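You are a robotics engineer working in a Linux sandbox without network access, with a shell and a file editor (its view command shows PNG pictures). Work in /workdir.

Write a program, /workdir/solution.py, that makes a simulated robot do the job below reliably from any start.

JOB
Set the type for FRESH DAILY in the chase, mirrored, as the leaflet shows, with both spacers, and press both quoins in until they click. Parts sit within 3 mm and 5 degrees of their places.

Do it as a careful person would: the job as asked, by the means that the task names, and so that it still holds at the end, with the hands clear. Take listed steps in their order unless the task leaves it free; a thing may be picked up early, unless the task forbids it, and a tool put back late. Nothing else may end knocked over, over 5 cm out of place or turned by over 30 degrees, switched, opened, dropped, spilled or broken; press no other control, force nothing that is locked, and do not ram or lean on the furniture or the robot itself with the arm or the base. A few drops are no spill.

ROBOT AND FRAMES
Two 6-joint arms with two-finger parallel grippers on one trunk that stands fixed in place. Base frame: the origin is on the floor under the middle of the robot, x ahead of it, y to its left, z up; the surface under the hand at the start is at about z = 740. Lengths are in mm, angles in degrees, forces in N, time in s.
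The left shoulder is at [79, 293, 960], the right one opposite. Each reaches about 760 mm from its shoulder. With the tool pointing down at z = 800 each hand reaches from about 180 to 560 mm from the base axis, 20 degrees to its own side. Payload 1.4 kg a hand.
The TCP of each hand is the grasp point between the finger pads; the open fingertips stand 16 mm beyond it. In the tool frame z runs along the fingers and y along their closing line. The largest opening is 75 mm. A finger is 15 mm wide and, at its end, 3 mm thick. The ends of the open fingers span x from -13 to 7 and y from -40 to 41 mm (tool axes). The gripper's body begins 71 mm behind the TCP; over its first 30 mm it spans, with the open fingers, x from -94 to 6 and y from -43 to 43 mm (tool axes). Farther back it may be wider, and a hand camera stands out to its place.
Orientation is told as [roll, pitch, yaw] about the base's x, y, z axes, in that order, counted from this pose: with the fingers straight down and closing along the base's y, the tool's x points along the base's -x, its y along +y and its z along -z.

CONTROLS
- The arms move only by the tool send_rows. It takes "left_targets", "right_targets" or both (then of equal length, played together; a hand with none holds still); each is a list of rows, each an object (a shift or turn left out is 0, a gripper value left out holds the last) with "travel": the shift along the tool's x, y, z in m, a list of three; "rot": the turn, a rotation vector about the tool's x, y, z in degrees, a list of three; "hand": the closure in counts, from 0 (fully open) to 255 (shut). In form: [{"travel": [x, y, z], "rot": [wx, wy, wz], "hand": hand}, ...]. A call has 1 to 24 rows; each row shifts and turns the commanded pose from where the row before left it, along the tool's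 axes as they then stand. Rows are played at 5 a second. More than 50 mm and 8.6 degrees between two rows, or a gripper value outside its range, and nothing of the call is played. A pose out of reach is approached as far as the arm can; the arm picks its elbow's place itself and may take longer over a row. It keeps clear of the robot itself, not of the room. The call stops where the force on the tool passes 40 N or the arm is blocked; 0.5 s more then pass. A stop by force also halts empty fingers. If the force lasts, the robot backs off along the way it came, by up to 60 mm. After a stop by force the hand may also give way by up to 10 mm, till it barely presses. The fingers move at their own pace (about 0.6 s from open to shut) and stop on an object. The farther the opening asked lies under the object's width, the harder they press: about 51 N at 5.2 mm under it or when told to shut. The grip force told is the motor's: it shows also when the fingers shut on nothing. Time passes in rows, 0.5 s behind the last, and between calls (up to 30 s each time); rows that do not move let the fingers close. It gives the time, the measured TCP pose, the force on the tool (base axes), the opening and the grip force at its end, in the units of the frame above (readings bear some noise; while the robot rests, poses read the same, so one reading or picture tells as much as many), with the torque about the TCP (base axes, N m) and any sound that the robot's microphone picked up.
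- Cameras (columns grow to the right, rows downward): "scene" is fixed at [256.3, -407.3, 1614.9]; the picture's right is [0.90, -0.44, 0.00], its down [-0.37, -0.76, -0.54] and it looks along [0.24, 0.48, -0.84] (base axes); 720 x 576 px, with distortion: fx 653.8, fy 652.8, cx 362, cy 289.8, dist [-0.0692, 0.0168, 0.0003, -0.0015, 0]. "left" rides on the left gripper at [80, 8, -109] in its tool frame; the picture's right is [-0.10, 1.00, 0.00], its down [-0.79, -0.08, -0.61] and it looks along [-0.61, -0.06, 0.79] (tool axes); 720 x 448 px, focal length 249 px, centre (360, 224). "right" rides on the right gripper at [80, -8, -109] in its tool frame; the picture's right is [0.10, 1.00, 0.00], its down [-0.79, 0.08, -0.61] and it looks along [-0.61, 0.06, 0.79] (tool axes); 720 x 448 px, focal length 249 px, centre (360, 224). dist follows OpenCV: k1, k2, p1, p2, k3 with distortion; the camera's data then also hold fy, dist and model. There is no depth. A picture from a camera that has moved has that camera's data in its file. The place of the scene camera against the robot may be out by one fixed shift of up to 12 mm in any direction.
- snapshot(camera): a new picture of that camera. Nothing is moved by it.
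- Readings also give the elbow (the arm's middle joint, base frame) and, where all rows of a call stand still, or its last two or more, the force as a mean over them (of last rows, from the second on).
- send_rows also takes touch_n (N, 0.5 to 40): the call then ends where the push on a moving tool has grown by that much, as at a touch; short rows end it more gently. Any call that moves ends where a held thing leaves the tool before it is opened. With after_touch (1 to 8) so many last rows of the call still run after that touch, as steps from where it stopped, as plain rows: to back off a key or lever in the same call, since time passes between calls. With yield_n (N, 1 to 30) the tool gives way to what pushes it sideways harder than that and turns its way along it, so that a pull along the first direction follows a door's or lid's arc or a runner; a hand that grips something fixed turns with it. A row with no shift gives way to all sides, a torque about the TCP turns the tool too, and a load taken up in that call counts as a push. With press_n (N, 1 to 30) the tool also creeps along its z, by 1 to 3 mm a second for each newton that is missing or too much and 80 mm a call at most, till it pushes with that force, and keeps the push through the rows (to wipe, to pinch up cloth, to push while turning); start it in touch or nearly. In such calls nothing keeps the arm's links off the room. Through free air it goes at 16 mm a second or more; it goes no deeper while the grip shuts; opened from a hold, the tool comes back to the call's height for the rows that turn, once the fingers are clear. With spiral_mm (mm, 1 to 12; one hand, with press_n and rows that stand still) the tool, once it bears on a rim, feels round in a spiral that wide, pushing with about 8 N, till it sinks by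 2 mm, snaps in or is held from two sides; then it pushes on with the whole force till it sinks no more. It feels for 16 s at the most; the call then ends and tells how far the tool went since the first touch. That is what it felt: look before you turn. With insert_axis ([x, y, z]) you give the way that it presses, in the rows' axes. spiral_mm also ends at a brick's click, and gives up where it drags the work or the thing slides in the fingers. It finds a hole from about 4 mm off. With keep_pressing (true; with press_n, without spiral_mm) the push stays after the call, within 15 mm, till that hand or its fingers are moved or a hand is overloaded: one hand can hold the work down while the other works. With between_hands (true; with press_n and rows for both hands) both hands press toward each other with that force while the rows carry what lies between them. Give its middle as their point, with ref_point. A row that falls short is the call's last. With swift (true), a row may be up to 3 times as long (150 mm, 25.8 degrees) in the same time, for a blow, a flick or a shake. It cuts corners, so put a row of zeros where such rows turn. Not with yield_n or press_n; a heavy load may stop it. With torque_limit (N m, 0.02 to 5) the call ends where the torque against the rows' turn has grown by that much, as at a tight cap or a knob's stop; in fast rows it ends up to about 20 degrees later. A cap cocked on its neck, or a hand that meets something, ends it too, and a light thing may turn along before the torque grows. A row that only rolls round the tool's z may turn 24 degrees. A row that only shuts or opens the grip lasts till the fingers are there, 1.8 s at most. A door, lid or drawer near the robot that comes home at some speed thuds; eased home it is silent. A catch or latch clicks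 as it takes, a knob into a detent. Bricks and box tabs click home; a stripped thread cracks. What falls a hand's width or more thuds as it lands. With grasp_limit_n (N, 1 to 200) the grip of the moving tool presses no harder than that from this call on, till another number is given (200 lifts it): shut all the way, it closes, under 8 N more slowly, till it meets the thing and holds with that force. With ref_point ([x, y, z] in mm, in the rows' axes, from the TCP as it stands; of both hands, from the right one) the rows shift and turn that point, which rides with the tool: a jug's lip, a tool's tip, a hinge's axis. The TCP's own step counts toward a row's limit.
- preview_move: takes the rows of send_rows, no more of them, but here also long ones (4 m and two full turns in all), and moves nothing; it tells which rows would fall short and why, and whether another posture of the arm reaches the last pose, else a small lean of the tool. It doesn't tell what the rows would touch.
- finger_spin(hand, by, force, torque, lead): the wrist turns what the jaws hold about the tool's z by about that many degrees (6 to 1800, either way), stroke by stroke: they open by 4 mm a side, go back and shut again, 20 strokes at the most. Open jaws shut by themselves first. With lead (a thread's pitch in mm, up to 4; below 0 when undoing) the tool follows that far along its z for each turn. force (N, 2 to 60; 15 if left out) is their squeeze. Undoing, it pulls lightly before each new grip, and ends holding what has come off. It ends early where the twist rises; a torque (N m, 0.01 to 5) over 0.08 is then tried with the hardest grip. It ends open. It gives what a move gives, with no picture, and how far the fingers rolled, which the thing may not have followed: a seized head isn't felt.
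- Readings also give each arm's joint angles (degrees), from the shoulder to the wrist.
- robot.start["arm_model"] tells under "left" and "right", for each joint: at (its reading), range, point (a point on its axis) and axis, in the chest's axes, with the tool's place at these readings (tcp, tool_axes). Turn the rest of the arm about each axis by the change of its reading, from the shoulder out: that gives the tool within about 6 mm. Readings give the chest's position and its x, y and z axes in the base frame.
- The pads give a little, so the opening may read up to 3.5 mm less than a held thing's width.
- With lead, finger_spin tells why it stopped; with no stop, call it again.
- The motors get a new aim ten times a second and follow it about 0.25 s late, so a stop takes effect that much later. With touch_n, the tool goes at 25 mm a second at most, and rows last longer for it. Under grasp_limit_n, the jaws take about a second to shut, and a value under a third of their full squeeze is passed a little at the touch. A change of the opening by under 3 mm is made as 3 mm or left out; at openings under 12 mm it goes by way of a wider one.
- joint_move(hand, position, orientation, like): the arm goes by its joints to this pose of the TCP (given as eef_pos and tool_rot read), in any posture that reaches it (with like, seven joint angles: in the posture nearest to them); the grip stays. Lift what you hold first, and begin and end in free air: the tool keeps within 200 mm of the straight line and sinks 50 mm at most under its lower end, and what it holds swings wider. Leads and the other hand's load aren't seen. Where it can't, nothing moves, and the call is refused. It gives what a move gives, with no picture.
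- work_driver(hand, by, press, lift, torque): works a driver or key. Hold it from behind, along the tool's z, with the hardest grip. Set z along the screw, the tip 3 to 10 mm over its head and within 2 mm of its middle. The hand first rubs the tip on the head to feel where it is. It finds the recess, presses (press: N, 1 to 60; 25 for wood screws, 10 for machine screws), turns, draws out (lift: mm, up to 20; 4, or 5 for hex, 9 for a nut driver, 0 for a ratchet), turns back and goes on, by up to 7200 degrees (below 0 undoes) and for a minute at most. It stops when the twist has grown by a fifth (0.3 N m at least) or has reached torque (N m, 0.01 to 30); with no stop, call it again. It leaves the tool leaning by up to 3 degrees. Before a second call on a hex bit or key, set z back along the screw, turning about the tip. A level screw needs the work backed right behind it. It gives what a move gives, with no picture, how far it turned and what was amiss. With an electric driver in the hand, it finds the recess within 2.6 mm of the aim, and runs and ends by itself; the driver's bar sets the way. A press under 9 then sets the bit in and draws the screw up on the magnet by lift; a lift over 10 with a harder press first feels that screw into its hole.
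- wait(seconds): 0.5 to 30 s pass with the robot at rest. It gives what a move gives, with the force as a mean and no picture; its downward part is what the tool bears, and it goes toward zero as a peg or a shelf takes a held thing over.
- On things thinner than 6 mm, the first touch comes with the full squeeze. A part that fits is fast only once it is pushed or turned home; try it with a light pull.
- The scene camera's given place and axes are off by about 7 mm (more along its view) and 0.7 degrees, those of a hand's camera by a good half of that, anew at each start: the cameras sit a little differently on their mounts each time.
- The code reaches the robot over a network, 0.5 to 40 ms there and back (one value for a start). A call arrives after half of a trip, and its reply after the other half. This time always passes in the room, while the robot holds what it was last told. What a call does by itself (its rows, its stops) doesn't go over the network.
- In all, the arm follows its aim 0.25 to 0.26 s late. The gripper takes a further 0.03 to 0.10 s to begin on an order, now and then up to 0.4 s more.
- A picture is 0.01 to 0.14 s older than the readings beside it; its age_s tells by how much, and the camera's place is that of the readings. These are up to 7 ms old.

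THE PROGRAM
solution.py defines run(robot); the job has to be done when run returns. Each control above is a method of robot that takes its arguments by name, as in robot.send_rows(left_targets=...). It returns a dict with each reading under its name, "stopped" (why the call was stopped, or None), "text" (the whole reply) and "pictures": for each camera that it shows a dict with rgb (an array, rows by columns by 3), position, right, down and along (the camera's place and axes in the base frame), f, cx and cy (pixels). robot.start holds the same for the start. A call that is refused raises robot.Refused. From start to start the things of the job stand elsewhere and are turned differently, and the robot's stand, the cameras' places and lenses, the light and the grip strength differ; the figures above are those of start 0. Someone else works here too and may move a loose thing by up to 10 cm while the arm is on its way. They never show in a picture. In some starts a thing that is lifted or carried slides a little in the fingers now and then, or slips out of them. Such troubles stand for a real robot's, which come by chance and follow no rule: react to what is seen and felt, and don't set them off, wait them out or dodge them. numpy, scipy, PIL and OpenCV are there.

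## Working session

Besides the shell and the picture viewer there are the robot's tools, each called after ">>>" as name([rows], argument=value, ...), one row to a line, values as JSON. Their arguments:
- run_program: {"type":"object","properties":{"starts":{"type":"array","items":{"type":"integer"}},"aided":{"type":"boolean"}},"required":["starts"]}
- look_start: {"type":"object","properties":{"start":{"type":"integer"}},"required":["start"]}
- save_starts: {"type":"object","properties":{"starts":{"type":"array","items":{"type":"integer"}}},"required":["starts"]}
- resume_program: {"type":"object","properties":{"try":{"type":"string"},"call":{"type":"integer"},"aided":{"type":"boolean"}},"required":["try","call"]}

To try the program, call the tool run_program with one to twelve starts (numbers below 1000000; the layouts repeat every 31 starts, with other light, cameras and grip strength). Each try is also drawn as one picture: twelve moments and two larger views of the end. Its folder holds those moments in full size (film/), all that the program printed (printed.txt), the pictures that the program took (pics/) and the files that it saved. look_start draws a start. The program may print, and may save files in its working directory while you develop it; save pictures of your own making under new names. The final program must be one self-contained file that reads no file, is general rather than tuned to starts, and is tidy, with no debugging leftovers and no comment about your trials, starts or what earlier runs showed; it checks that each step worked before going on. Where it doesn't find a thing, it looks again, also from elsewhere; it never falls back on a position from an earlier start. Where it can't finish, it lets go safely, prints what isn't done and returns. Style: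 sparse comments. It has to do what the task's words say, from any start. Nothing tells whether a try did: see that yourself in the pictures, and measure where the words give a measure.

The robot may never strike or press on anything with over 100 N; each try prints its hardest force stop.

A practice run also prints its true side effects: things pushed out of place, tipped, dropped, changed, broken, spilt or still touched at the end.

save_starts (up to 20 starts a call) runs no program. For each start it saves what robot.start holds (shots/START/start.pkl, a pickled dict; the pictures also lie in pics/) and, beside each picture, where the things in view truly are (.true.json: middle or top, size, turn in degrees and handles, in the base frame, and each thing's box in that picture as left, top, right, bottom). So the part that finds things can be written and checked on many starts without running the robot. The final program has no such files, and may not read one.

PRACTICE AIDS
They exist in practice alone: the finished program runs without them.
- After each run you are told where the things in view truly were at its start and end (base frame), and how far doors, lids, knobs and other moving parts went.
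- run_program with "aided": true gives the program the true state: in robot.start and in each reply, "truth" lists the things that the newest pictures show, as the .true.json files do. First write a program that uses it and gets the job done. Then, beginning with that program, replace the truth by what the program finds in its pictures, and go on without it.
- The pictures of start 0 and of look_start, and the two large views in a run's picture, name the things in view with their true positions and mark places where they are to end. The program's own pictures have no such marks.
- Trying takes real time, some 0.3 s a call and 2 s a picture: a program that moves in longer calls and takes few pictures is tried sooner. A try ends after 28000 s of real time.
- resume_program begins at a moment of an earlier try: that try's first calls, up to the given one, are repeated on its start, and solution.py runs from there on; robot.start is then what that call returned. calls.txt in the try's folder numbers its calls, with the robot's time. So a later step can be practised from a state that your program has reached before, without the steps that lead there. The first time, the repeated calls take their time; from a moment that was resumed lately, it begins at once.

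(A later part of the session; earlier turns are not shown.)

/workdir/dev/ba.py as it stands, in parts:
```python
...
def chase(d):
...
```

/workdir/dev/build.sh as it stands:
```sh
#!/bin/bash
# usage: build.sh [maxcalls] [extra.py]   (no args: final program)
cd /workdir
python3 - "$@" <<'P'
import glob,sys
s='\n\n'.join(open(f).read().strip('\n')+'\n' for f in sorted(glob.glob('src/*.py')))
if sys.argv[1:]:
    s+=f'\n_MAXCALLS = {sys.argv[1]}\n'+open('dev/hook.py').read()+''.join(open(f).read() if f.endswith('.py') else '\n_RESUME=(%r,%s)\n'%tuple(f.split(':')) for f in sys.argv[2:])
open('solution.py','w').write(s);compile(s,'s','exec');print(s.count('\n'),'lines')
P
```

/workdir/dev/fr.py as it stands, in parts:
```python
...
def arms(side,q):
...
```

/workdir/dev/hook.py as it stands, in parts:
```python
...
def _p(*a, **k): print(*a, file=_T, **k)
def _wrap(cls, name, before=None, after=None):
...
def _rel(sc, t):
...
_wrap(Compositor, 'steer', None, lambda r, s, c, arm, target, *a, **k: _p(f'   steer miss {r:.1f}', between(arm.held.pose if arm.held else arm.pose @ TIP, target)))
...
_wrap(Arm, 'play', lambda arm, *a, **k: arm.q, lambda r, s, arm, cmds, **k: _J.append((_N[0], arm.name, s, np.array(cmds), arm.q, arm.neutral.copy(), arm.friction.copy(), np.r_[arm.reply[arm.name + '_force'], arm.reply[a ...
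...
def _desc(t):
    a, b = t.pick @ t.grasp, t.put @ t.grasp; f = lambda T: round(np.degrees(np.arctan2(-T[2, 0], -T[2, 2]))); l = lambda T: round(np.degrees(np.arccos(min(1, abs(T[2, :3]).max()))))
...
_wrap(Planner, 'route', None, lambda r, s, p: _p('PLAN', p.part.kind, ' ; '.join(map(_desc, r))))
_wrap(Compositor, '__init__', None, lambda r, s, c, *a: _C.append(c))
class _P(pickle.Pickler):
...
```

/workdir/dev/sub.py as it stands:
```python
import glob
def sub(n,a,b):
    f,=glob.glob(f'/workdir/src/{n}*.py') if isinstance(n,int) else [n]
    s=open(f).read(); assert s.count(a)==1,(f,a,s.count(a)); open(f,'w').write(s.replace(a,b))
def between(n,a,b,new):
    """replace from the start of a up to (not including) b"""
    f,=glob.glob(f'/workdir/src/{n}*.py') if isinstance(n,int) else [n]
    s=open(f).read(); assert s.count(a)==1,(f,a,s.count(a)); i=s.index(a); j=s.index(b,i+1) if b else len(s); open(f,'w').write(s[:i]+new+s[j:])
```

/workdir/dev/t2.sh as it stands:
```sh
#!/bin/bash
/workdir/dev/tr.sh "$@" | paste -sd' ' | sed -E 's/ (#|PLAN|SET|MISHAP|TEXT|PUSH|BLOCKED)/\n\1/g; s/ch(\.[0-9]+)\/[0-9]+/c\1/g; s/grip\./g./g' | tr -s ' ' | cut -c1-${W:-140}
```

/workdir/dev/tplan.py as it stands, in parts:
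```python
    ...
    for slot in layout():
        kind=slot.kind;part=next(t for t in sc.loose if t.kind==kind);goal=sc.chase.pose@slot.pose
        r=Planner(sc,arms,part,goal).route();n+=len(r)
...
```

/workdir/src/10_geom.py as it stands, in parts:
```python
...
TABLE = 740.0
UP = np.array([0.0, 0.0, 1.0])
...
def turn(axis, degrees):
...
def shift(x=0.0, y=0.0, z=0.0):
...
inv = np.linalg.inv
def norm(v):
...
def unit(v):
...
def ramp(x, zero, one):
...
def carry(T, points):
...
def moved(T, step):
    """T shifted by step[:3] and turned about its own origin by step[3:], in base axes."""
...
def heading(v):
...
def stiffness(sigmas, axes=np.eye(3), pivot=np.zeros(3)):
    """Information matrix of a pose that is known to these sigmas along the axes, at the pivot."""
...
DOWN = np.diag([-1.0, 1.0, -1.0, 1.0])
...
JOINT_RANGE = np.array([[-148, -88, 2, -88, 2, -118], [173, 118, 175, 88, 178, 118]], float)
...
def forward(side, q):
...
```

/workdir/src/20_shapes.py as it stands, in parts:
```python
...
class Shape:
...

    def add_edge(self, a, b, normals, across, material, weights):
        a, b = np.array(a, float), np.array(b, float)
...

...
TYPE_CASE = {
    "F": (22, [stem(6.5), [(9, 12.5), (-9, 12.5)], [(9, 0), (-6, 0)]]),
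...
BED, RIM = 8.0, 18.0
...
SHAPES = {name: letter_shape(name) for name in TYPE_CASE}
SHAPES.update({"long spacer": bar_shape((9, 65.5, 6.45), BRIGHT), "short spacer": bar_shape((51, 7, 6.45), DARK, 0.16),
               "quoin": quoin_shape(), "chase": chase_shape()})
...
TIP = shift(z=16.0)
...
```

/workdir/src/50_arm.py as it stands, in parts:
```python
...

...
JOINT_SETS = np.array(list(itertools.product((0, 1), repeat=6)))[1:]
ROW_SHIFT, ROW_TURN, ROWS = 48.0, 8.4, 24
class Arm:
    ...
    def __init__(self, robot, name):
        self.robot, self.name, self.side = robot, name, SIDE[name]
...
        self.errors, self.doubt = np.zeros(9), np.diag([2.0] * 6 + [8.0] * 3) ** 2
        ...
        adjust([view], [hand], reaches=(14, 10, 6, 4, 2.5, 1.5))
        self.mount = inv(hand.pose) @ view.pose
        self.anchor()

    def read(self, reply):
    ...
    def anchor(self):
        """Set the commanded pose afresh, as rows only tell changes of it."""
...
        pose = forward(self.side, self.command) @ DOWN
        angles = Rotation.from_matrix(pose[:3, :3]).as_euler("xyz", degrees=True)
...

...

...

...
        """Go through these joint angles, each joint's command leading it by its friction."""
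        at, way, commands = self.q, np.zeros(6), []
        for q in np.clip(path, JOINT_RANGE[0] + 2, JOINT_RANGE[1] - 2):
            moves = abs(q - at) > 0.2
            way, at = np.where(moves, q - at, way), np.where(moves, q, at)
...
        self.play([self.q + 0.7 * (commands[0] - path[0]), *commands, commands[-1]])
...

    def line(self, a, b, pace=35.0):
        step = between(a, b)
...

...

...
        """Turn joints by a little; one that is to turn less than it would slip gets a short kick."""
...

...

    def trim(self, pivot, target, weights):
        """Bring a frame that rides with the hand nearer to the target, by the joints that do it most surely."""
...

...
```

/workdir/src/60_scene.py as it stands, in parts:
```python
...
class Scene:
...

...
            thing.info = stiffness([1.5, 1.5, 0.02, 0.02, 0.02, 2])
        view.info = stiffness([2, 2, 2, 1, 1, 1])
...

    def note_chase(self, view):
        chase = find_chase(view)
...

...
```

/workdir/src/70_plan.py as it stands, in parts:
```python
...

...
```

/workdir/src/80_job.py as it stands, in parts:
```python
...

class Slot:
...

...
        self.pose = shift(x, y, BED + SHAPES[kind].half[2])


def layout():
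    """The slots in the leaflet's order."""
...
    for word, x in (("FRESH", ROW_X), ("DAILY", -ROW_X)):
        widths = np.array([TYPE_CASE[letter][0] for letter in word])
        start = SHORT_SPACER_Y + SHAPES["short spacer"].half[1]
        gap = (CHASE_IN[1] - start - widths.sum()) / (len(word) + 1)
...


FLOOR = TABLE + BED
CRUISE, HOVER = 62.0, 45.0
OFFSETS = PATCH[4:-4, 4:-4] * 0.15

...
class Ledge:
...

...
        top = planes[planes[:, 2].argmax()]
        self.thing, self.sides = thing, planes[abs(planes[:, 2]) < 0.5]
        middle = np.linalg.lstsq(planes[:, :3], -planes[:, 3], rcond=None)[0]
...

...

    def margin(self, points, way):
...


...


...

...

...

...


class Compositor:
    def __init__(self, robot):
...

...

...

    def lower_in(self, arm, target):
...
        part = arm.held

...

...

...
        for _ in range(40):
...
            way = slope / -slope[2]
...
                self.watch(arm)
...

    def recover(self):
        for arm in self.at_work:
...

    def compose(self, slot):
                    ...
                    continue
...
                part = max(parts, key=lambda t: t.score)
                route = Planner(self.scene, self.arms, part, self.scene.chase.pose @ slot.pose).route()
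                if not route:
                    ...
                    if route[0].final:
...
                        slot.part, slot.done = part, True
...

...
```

```bash
cd /workdir; python3 - <<'E'
import sys;sys.path.insert(0,'dev')
from sub import *
sub(20,'DARK, 0.25)','DARK, 0.16)')
between(50,'# By joint, in degrees','JOINT_SETS =','''# By joint, in degrees: the lead that overcomes friction, its growth with reach, and what a kick needs on top.
FRICTION = np.array([0.46, 0.95, 1.1, 1.25, 1.15, 0.95])
FRICTION_BY_REACH = np.array([-0.29, 1.18, 0, 0, 0, 0])
KICK = np.array([0.55, 0.8, 0.2, 0.25, 0.35, 0.3])
KICK_GAIN = np.array([0.45, 0.52, 0.45, 0.35, 0.37, 0.39])
LEAST_SCATTER = np.array([0.15, 0.1, 0.25, 0.08, 0.05, 0.05])
MOST_SCATTER = np.array([0.22, 0.28, 0.35, 0.22, 0.12, 0.15])
JOINT_STIFFNESS = np.array([80, 80, 80, 10, 10, 10]) * 1000 * np.radians(1) ** 2  # N mm a square degree
''')
sub(50,'self.lead, self.kick = LEAD.copy(), KICK.copy()','self.neutral, self.friction, self.urge = np.array([0, -0.1, -0.15, 0, -0.1, 0]), FRICTION.copy(), np.zeros(6)')
sub(50,'''        self.command = self.q
        picture''','''        picture''')
sub(50,'''        self.mount = inv(hand.pose) @ view.pose
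''','''        self.mount = inv(hand.pose) @ view.pose
        self.anchor()
''')
sub(50,'self.command = self.q + self.lead.mean(0)','self.command = self.q + self.neutral')
between(50,'    def signed(','    def line(','''    def lead(self, way):
        return self.neutral + np.sign(way) * (self.friction + FRICTION_BY_REACH * np.sin(np.radians(self.q[1])))

    def learn(self, way, shortfall):
        shortfall = np.clip(shortfall, -0.8, 0.8) * (way != 0)
        self.neutral = np.clip(self.neutral + 0.2 * shortfall, -0.9, 0.9)
        self.friction = np.clip(self.friction + 0.06 * np.sign(way) * shortfall, 0.6 * FRICTION, 1.4 * FRICTION)

    def follow(self, path, learn=True):
        """Go through these joint angles, each joint's command leading it by its friction."""
        at, way, commands = self.q, np.zeros(6), []
        for q in np.clip(path, JOINT_RANGE[0] + 2, JOINT_RANGE[1] - 2):
            moves = abs(q - at) > 0.2
            way, at = np.where(moves, q - at, way), np.where(moves, q, at)
            commands.append(q + self.lead(way))
        self.urge = np.zeros(6)
        self.play([self.q + 0.7 * (commands[0] - path[0]), *commands, commands[-1]])
        self.learn(way * learn, path[-1] - self.q)

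''')
between(50,'    def jog(','    def trim(','''    def jog(self, change):
        """Turn joints by a little; one that is to turn less than it would slip gets a short kick."""
        start, way, small = self.q, np.sign(change), abs(change) < 0.5
        urge = np.maximum(way * self.urge, 0)
        rest = start + change + self.lead(way * ~small) + 0.6 * way * urge * ~small
        kick = start + self.lead(way) + way * (KICK + urge) + change / KICK_GAIN
        self.play([start + self.neutral, np.where(small, kick, rest), rest])
        stuck = way * (self.q - start) < 0.35 * abs(change)
        self.urge = way * np.where(stuck, np.minimum(urge + np.minimum(abs(change) + 0.1, 0.4), 2), 0.4 * urge)

    def push(self, force):
        """Push with the fingertips, then ease off."""
        give = force @ self.slopes(self.pose @ TIP)[:3] / JOINT_STIFFNESS
        lead = self.lead(give * (abs(give) > 0.2))
        self.play([self.q + lead + share * give for share in np.linspace(0, 1, 3 + int(norm(force) / 3))] + [self.q + lead + give])
        heard = self.reply["text"]
        self.play([self.q + self.neutral])
        return heard

''')
sub(50,'weights, learn):','weights):')
sub(50,':, 0], learn)',':, 0])')
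sub(50,'self.play([self.q + self.lead.mean(0)])','self.play([self.q + self.neutral])')

between(80,'CLOSE_UP =','FLOOR = ','''

class Slot:
    """A place in the chase, the way that its part is closed up after setting, and that part."""

    def __init__(self, kind, x, y, snug):
        self.kind, self.snug, self.part, self.done = kind, np.array([*snug, 0.0]), None, False
        self.pose = shift(x, y, BED + SHAPES[kind].half[2])


def layout():
    """The slots in the leaflet's order."""
    slots = [Slot("short spacer", 0, SHORT_SPACER_Y, (0, -2)), Slot("long spacer", 0, LONG_SPACER_Y, (0, 0))]
    for word, x in (("FRESH", ROW_X), ("DAILY", -ROW_X)):
        widths = np.array([TYPE_CASE[letter][0] for letter in word])
        start = SHORT_SPACER_Y + SHAPES["short spacer"].half[1]
        gap = (CHASE_IN[1] - start - widths.sum()) / (len(word) + 1)
        for letter, y in zip(word, start + np.cumsum(widths + gap) - widths / 2):
            slots.append(Slot(letter, x, y, (0, 0) if letter == word[-1] else (0, -3)))
    return slots + [Slot("quoin", x, QUOIN_Y, (0, 0)) for x in (QUOIN_X, -QUOIN_X)]


''')
between(80,'    def margin(self','class Compositor','''    def beside(self, points):
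        return (points @ self.sides[:, :3].T + self.sides[:, 3]).max(-1)

    def margin(self, points, way):
        return self.beside(points + np.maximum(points[..., 2:] - self.top, 0) * way).min(-1)


def best_entry(points, way, ledges, wanted):
    """The level shift with which the points best clear the ledges going that way, and their margins then."""
    best = np.zeros(3)
    for pitch in (0.6, 0.08):
        offsets = best + pitch * PATCH[14:-14, 14:-14].reshape(-1, 3)
        margins = np.array([ledge.margin(points + offsets[:, None], way) for ledge in ledges])
        index = np.argmin((np.maximum(np.reshape(wanted, (-1, 1)) - margins, 0) ** 2).sum(0) + 0.01 * norm(offsets) ** 2)
        best = offsets[index]
    return best, margins[:, index]


class Doubt:
    """How a held part may truly sit against what the camera makes of it, narrowed down each time it meets a ledge."""

    def __init__(self, ray):
        draws = np.random.default_rng(0).normal(size=(3000, 7)) * np.linspace(0, 1.6, 3000)[:, None]
        draws[:, 0] *= 1.4
        self.steps = draws[:, 1:] * (0.3, 0.3, 0.3, 0.5, 0.5, 0.3) + np.outer(draws[:, 0], np.r_[1.5 * ray, 0, 0, 0])
        self.costs = norm(draws) ** 2

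    def pose(self, part):
        return moved(part.pose, self.steps[self.costs.argmin()])

    def blocked(self, part, ledges):
        points = sole(part)
        points = points + self.steps[:, None, :3] + np.cross(np.radians(self.steps[:, None, 3:]), points - part.place)
        beside = np.array([ledge.beside(points) for ledge in ledges])
        above = np.array([points[..., 2] - ledge.top for ledge in ledges])
        apart = np.hypot(np.maximum(beside + 0.15, 0) / 0.15, above / 0.4).min((0, 2))
        sunk = np.maximum(-np.maximum(beside, above), 0).max((0, 2)) / 0.4
        self.costs = self.costs + np.minimum(apart ** 2 + sunk ** 2, 16)


''')
sub(80,'''    def __init__(self, planes):
        top''','''    def __init__(self, thing, planes):
        top''')
sub(80,'self.sides = planes[','self.thing, self.sides = thing, planes[')
sub(80,'tries, free=True):','tries):')
sub(80,'scale, free)','scale)')
sub(80,', 4, free=False)',', 4)')
between(80,'    def lower_in(','    def recover(','''    def ledges(self, points):
        ledges = [Ledge(thing, planes) for thing in self.scene.forme for planes in thing.solids()]
        return [ledge for ledge in ledges if ledge.margin(points, -UP) < 6]

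    def lower_in(self, arm, target):
        """Get the held part's bottom below the rim, the last stretch by the shoulder alone, whose arc is sure."""
        part = arm.held

        def at(level):
            return shift(z=level - Thing(part.kind, target).bottom) @ target

        def entry(level, way, ledges, wanted):
            offset, margins = best_entry(sole(Thing(part.kind, at(level))), way, ledges, wanted)
            return shift(*offset) @ at(level), margins

        ledges = self.ledges(sole(Thing(part.kind, target)))
        tall = np.array([ledge.top > FLOOR + 18 for ledge in ledges])
        if tall.any():
            self.steer(arm, entry(FLOOR + 34, -UP, ledges, np.where(tall, 4.5, -2))[0], weights([3, 2, 3.5, 1.3, 1.3, 1.3]), 5)
        self.steer(arm, entry(FLOOR + 18, -UP, ledges, np.where(tall, 3, -1))[0], weights([3, 2.5, 3.5, 1.2, 1.2, 1.2]), 5)
        doubt = Doubt(unit(part.place - (arm.pose @ arm.mount)[:3, 3]))
        leeway, angle = 0.3, np.degrees(0.45 / part.shape.half.max())
        for _ in range(40):
            pose = doubt.pose(part)
            points = sole(Thing(part.kind, pose))
            slope = arm.slopes(pose)[:3, 1]
            way = slope / -slope[2]
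            level = min(points[:, 2].min(), FLOOR + 18)
            aim, best = entry(level, way, ledges, np.where(tall, 1.0, 1.4))
            margins = np.array([ledge.margin(points, way) for ledge in ledges])
            error = between(pose, aim)
            if (margins > np.minimum(best, 1) - leeway)[~tall].all() and norm(error[:2]) < 3 and norm(error[3:]) < 3.5:
                height, leeway = part.place[2], 0.3
                drop = max(points[:, 2].max() - (TABLE + RIM - 4), 5)
                arm.jog(np.eye(6)[1] * max(drop / -slope[2], 0.7))
                self.watch(arm)
                if sole(Thing(part.kind, doubt.pose(part)))[:, 2].max() < TABLE + RIM - 2:
                    return doubt
                if height - part.place[2] < 1 and arm.urge[1] > 0.5:
                    doubt.blocked(part, ledges)
                    self.lift_off(arm)
            else:
                leeway += 0.07
                scale = weights([0.45, 0.45, 3, 2.5 * angle, 2.5 * angle, angle])
                scale[:2, 2] = way[:2] / 0.45
                arm.trim(pose, aim, scale)
                self.watch(arm)
        raise Mishap(f"{part.kind} would not go in")

    def lift_off(self, arm):
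        start = arm.q[1]
        for _ in range(5):
            if arm.q[1] > start - 0.35:
                arm.jog(-0.3 * np.eye(6)[1])
        self.watch(arm)

    def set_in(self, transfer, slot):
        arm, part = transfer.arm, transfer.arm.held
        self.bring(transfer, HOVER)
        doubt = self.lower_in(arm, transfer.put)
        target = shift(*part.place - doubt.pose(part)[:3, 3] + 2 * UP) @ transfer.put
        angle = np.degrees(0.7 / part.shape.half.max())
        self.steer(arm, target, weights([1.1, 1.1, 1.8, 3, 3, angle]), 7)
        if slot.snug.any():
            arm.trim(part.pose, shift(*target[:2, 3] - part.place[:2] + slot.snug[:2]) @ part.pose, weights([1, 1, 2, 9, 9, angle]))
            self.watch(arm)
        if part.kind == "quoin":
            for force in (5, 10, 18, 28):
                print(force, arm.push(-force * UP).split("\\n")[:2])
                self.watch(arm)
        self.release(arm, PUT_SPARE)
        part.pose = settled(part, FLOOR)
        self.scene.placed.append(part)
        self.scene.measure_forme(self.scene.look(arm))

    def poke(self, spot, ways):
        """Bring the shut fingertips of the better placed hand to a spot in the chase."""
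        arm, tip = pointing(self.scene, self.arms, spot, ways)
        self.engage(arm)
        self.travel(arm, shift(z=HOVER) @ tip @ inv(TIP))
        arm.set_opening(0)
        self.scene.look(arm)
        self.steer(arm, shift(z=16) @ tip, weights([2, 2, 4, 3, 3, 3]), 4)
        self.steer(arm, tip, weights([1.8, 1.8, 1.8, 4, 4, 4]), 6)
        return arm

    def withdraw(self, arm):
        arm.go(shift(z=HOVER) @ arm.pose, 8)
        arm.set_opening(75)
        self.scene.measure_forme(self.scene.look(arm))

    def make_room(self, slot):
        """Push back a neighbour that narrows the slot."""
        empty = Thing(slot.kind, self.scene.chase.pose @ slot.pose)
        for _ in range(2):
            ledges = self.ledges(sole(empty))
            margins = best_entry(sole(empty), -UP, ledges, 1.4)[1]
            margins += [9 * (ledge.thing is self.scene.chase) for ledge in ledges]
            if margins.min() > 0.45:
                return
            sides = ledges[margins.argmin()].sides
            face = sides[np.argmax(sides @ np.r_[empty.place, 1])]
            spot = empty.place - (face @ np.r_[empty.place, 1] - 9) * face[:3]
            arm = self.poke(np.r_[spot[:2], FLOOR + 5], [-5 * face[:3]])
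            start = arm.pose
            for _ in range(2):
                arm.push(-2.5 * face[:3])
            self.watch(arm)
            arm.go(shift(*3 * face[:3]) @ arm.pose)
            self.withdraw(arm)

''')
sub(80,'''                part = max(parts, key=lambda t: t.score)
                route = Planner(self.scene, self.arms, part, self.scene.chase.pose @ slot.aim)''','''                if not held:
                    self.make_room(slot)
                part = max(parts, key=lambda t: t.score)
                route = Planner(self.scene, self.arms, part, self.scene.chase.pose @ slot.pose)''')
sub(80,'self.set_in(route[0])','self.set_in(route[0], slot)')
sub(80,'            start = arm.pose\n','')
sub(60,'    def note_chase(','''    def measure_forme(self, view):
        for thing in self.placed:
            thing.info = stiffness([1.5, 1.5, 0.02, 0.02, 0.02, 2])
        view.info = stiffness([2, 2, 2, 1, 1, 1])
        adjust([view], self.forme, self.loose)

    def note_chase(''')
open('src/70_plan.py','a').write('''

def pointing(scene, arms, spot, ways):
    """The arm and the pose of its shut fingertips that best reach a spot and go on from it by these ways."""
    yaws, tilts = np.array(list(itertools.product(range(0, 360, 15), TILTS))).T
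    tips = shift(*spot) @ turn("z", yaws + heading(scene.chase.pose[:3, 0])) @ turn("y", -tilts) @ DOWN
    points = carry(tips @ inv(TIP), hand_points(0, 0))
    gap = np.min([clearance(points + way, scene.things + scene.walls) for way in (0, *ways)], 0)
    price = ((tilts + 5) / 20) ** 2 + 6 * ramp(gap, 5, 0) ** 2 + 99 * (gap < -1.5) + (yaws % 90 > 0)
    costs = np.array([price + arm.strain(tips @ inv(TIP)) for arm in arms])
    arm, best = np.unravel_index(costs.argmin(), costs.shape)
    if costs[arm, best] > 99:
        raise Mishap("the fingers cannot get there")
    return arms[arm], tips[best]
''')
sub('dev/tplan.py','slot.aim','slot.pose')
between('dev/hook.py','def _jog(','def _desc','''_wrap(Arm, 'jog', lambda arm, *a, **k: arm.q, lambda r, s, arm, change: _p('      jog', change, arm.q - s))
_wrap(Arm, 'play', lambda arm, *a, **k: arm.q, lambda r, s, arm, cmds, **k: _J.append((_N[0], arm.name, s, np.array(cmds), arm.q, arm.neutral.copy(), arm.friction.copy(), np.r_[arm.reply[arm.name + '_force'], arm.reply[arm.name + '_moment']])))
_wrap(Arm, 'push', None, lambda r, s, arm, f: _p('   PUSH', f, 'read', _J[-2][-1][:3], 'moved', between(forward(arm.side, _J[-2][2]), forward(arm.side, _J[-2][4]))))
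_wrap(Doubt, 'blocked', None, lambda r, s, d, *a: _p('   BLOCKED', d.steps[d.costs.argmin()], round(d.costs.min())))
_wrap(Scene, 'measure_forme', None, lambda r, s, sc, *a: _p('SET', ' '.join(f'{t.kind[0]}{_rel(sc, t)[[0, 1, 5]]}{t.support*10:.0f}' for t in sc.placed)))
''')
between('dev/hook.py',"_wrap(Compositor, 'set_in'","_wrap(Compositor, '__init__'",'')
sub('dev/t2.sh','|TEXT)','|TEXT|PUSH|BLOCKED)')
E
bash dev/build.sh 900
```

```text
1749 lines
```

>>> run_program(starts=[21,0], aided=true)

```text
start 21: the program ran to its end; ended at 922 s after 900 calls; force stops 0; side effects: type quoin0 is still touched; picture: runs/019_start21/film.png
truly, at the start (base frame, mm): letter f block middle [380.0, 95.0, 754.0], turned -93.0 degrees; letter r block middle [497.0, 185.0, 754.0], turned -70.0 degrees; letter e block middle [388.0, -160.0, 754.0], turned 106.0 degrees; letter s block middle [277.0, 77.0, 754.0], turned 82.0 degrees; letter h block middle [545.0, -3.0, 754.0], turned -1.0 degrees; letter d block middle [246.0, -3.0, 754.0], turned 124.0 degrees; letter a block middle [522.0, 101.0, 754.0], turned -80.0 degrees; letter i block middle [465.0, -288.0, 754.0], turned -100.0 degrees; letter l block middle [233.0, 139.0, 754.0], turned 162.0 degrees; letter y block middle [359.0, 318.0, 754.0], turned 44.0 degrees; long spacer middle [306.0, -103.0, 746.0], turned -86.0 degrees; short spacer middle [546.0, -216.0, 746.0], turned -5.0 degrees; spring quoin middle [539.0, -108.0, 749.0], turned 47.0 degrees; spring quoin middle [342.0, 149.0, 749.0], turned 172.0 degrees; letter t block middle [320.0, 207.0, 754.0], turned -96.0 degrees; letter p block middle [245.0, -198.0, 754.0], turned -90.0 degrees
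truly, at the end (base frame, mm): letter f block middle [468.0, -63.0, 762.0], turned -90.0 degrees; letter r block middle [468.0, -39.0, 762.0], turned -90.0 degrees; letter e block middle [468.0, -14.0, 762.0], turned -90.0 degrees; letter s block middle [468.0, 10.0, 762.0], turned 90.0 degrees; letter h block middle [468.0, 36.0, 762.0], turned -90.0 degrees; letter d block middle [412.0, -61.0, 762.0], turned -90.0 degrees; letter a block middle [412.0, -32.0, 762.0], turned -90.0 degrees; letter i block middle [413.0, -10.0, 762.0], turned -90.0 degrees; letter l block middle [412.0, 9.0, 762.0], turned -90.0 degrees; letter y block middle [414.0, 35.0, 762.0], turned -89.0 degrees; long spacer middle [441.0, -8.0, 754.0], turned -90.0 degrees; short spacer middle [440.0, -81.0, 754.0], turned 90.0 degrees; spring quoin middle [463.0, -96.0, 775.0], turned 92.0 degrees; spring quoin middle [295.0, -5.0, 759.0], turned 123.0 degrees; letter p block middle [245.0, -198.0, 754.0], turned -90.0 degrees; leaflet middle [693.0, 15.0, 873.0], turned -85.0 degrees
Trying again: short spacer is no longer where it was
Trying again: stopped in row 6 (left hand): the held thing left the tool; the commanded pose is now the measured one
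Trying again: the fingers did not get round quoin
Trying again: a pose was out of reach
stopped by limit
cpu 66

start 0: the program ran to its end; ended at 902 s after 900 calls; force stops 0; side effects: type a is still touched; type a does not stay where it was left; picture: runs/019_start0/film.png
truly, at the start (base frame, mm): letter f block middle [613.0, -208.0, 754.0], turned 80.0 degrees; letter r block middle [339.0, 213.0, 754.0], turned -100.0 degrees; letter e block middle [622.0, -49.0, 754.0], turned 31.0 degrees; letter s block middle [632.0, 64.0, 754.0], turned 12.0 degrees; letter h block middle [553.0, 279.0, 754.0], turned 42.0 degrees; letter d block middle [382.0, 155.0, 754.0], turned -64.0 degrees; letter a block middle [453.0, 155.0, 754.0], turned 8.0 degrees; letter i block middle [350.0, -134.0, 754.0], turned 93.0 degrees; letter l block middle [606.0, 129.0, 754.0], turned -124.0 degrees; letter y block middle [341.0, 334.0, 754.0], turned 171.0 degrees; long spacer middle [450.0, -179.0, 746.0], turned -41.0 degrees; short spacer middle [497.0, 215.0, 746.0], turned -176.0 degrees; spring quoin middle [478.0, 86.0, 749.0], turned -72.0 degrees; spring quoin middle [367.0, -82.0, 749.0], turned 69.0 degrees; letter t block middle [420.0, 207.0, 754.0], turned -96.0 degrees; letter p block middle [345.0, -198.0, 754.0], turned -90.0 degrees
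truly, at the end (base frame, mm): letter f block middle [568.0, -64.0, 762.0], turned -90.0 degrees; letter r block middle [568.0, -40.0, 762.0], turned -90.0 degrees; letter e block middle [568.0, -15.0, 762.0], turned -90.0 degrees; letter s block middle [568.0, 9.0, 762.0], turned -90.0 degrees; letter h block middle [568.0, 37.0, 762.0], turned 90.0 degrees; letter d block middle [512.0, -62.0, 762.0], turned -90.0 degrees; letter a block middle [508.0, -25.0, 782.0], turned -90.0 degrees; letter i block middle [350.0, -134.0, 754.0], turned 93.0 degrees; letter l block middle [606.0, 129.0, 754.0], turned -124.0 degrees; letter y block middle [341.0, 334.0, 754.0], turned 171.0 degrees; long spacer middle [541.0, -8.0, 754.0], turned -90.0 degrees; short spacer middle [540.0, -82.0, 754.0], turned 90.0 degrees; spring quoin middle [478.0, 86.0, 749.0], turned -72.0 degrees; spring quoin middle [367.0, -82.0, 749.0], turned 69.0 degrees; letter p block middle [345.0, -198.0, 754.0], turned -90.0 degrees; letter t block middle [420.0, 207.0, 754.0], turned -96.0 degrees
Trying again: A would not go in
stopped by limit
cpu 74
```

```bash
cd /workdir; ls; ls dev src; wc -l src/*; ls -d runs/* 2>/dev/null | tail; ls -d */ | tail -30
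```

```text
dev
pics
runs
shots
solution.py
src
start0
dev:
a.png
b.png
ba.py
ba2.py
back.py
bias.py
build.sh
chaseba.py
ex1.py
ex2.py
ex3.py
ex4.py
ex5.py
exbase.py
fingerba.py
fr.py
fr2.py
fr3.py
glyph.py
hook.py
kin.py
kin0.py
lay.py
lib.py
m0.png
m1.png
m2.png
m3.png
m4.png
meas.py
mont.py
partba.py
plot.py
poses5.pkl
probe.py
rect.py
show.py
sub.py
t.py
t2.sh
tfind.py
tplan.py
tr.sh

src:
10_geom.py
20_shapes.py
30_view.py
40_find.py
50_arm.py
60_scene.py
70_plan.py
80_job.py
  130 src/10_geom.py
  238 src/20_shapes.py
  224 src/30_view.py
  153 src/40_find.py
  172 src/50_arm.py
  179 src/60_scene.py
  171 src/70_plan.py
  392 src/80_job.py
 1659 total
runs/016_start0
runs/016_start21
runs/017_start0
runs/017_start21
runs/018_start0
runs/018_start21
runs/018_start5
runs/018_start9
runs/019_start0
runs/019_start21
dev/
pics/
runs/
shots/
src/
start0/
```

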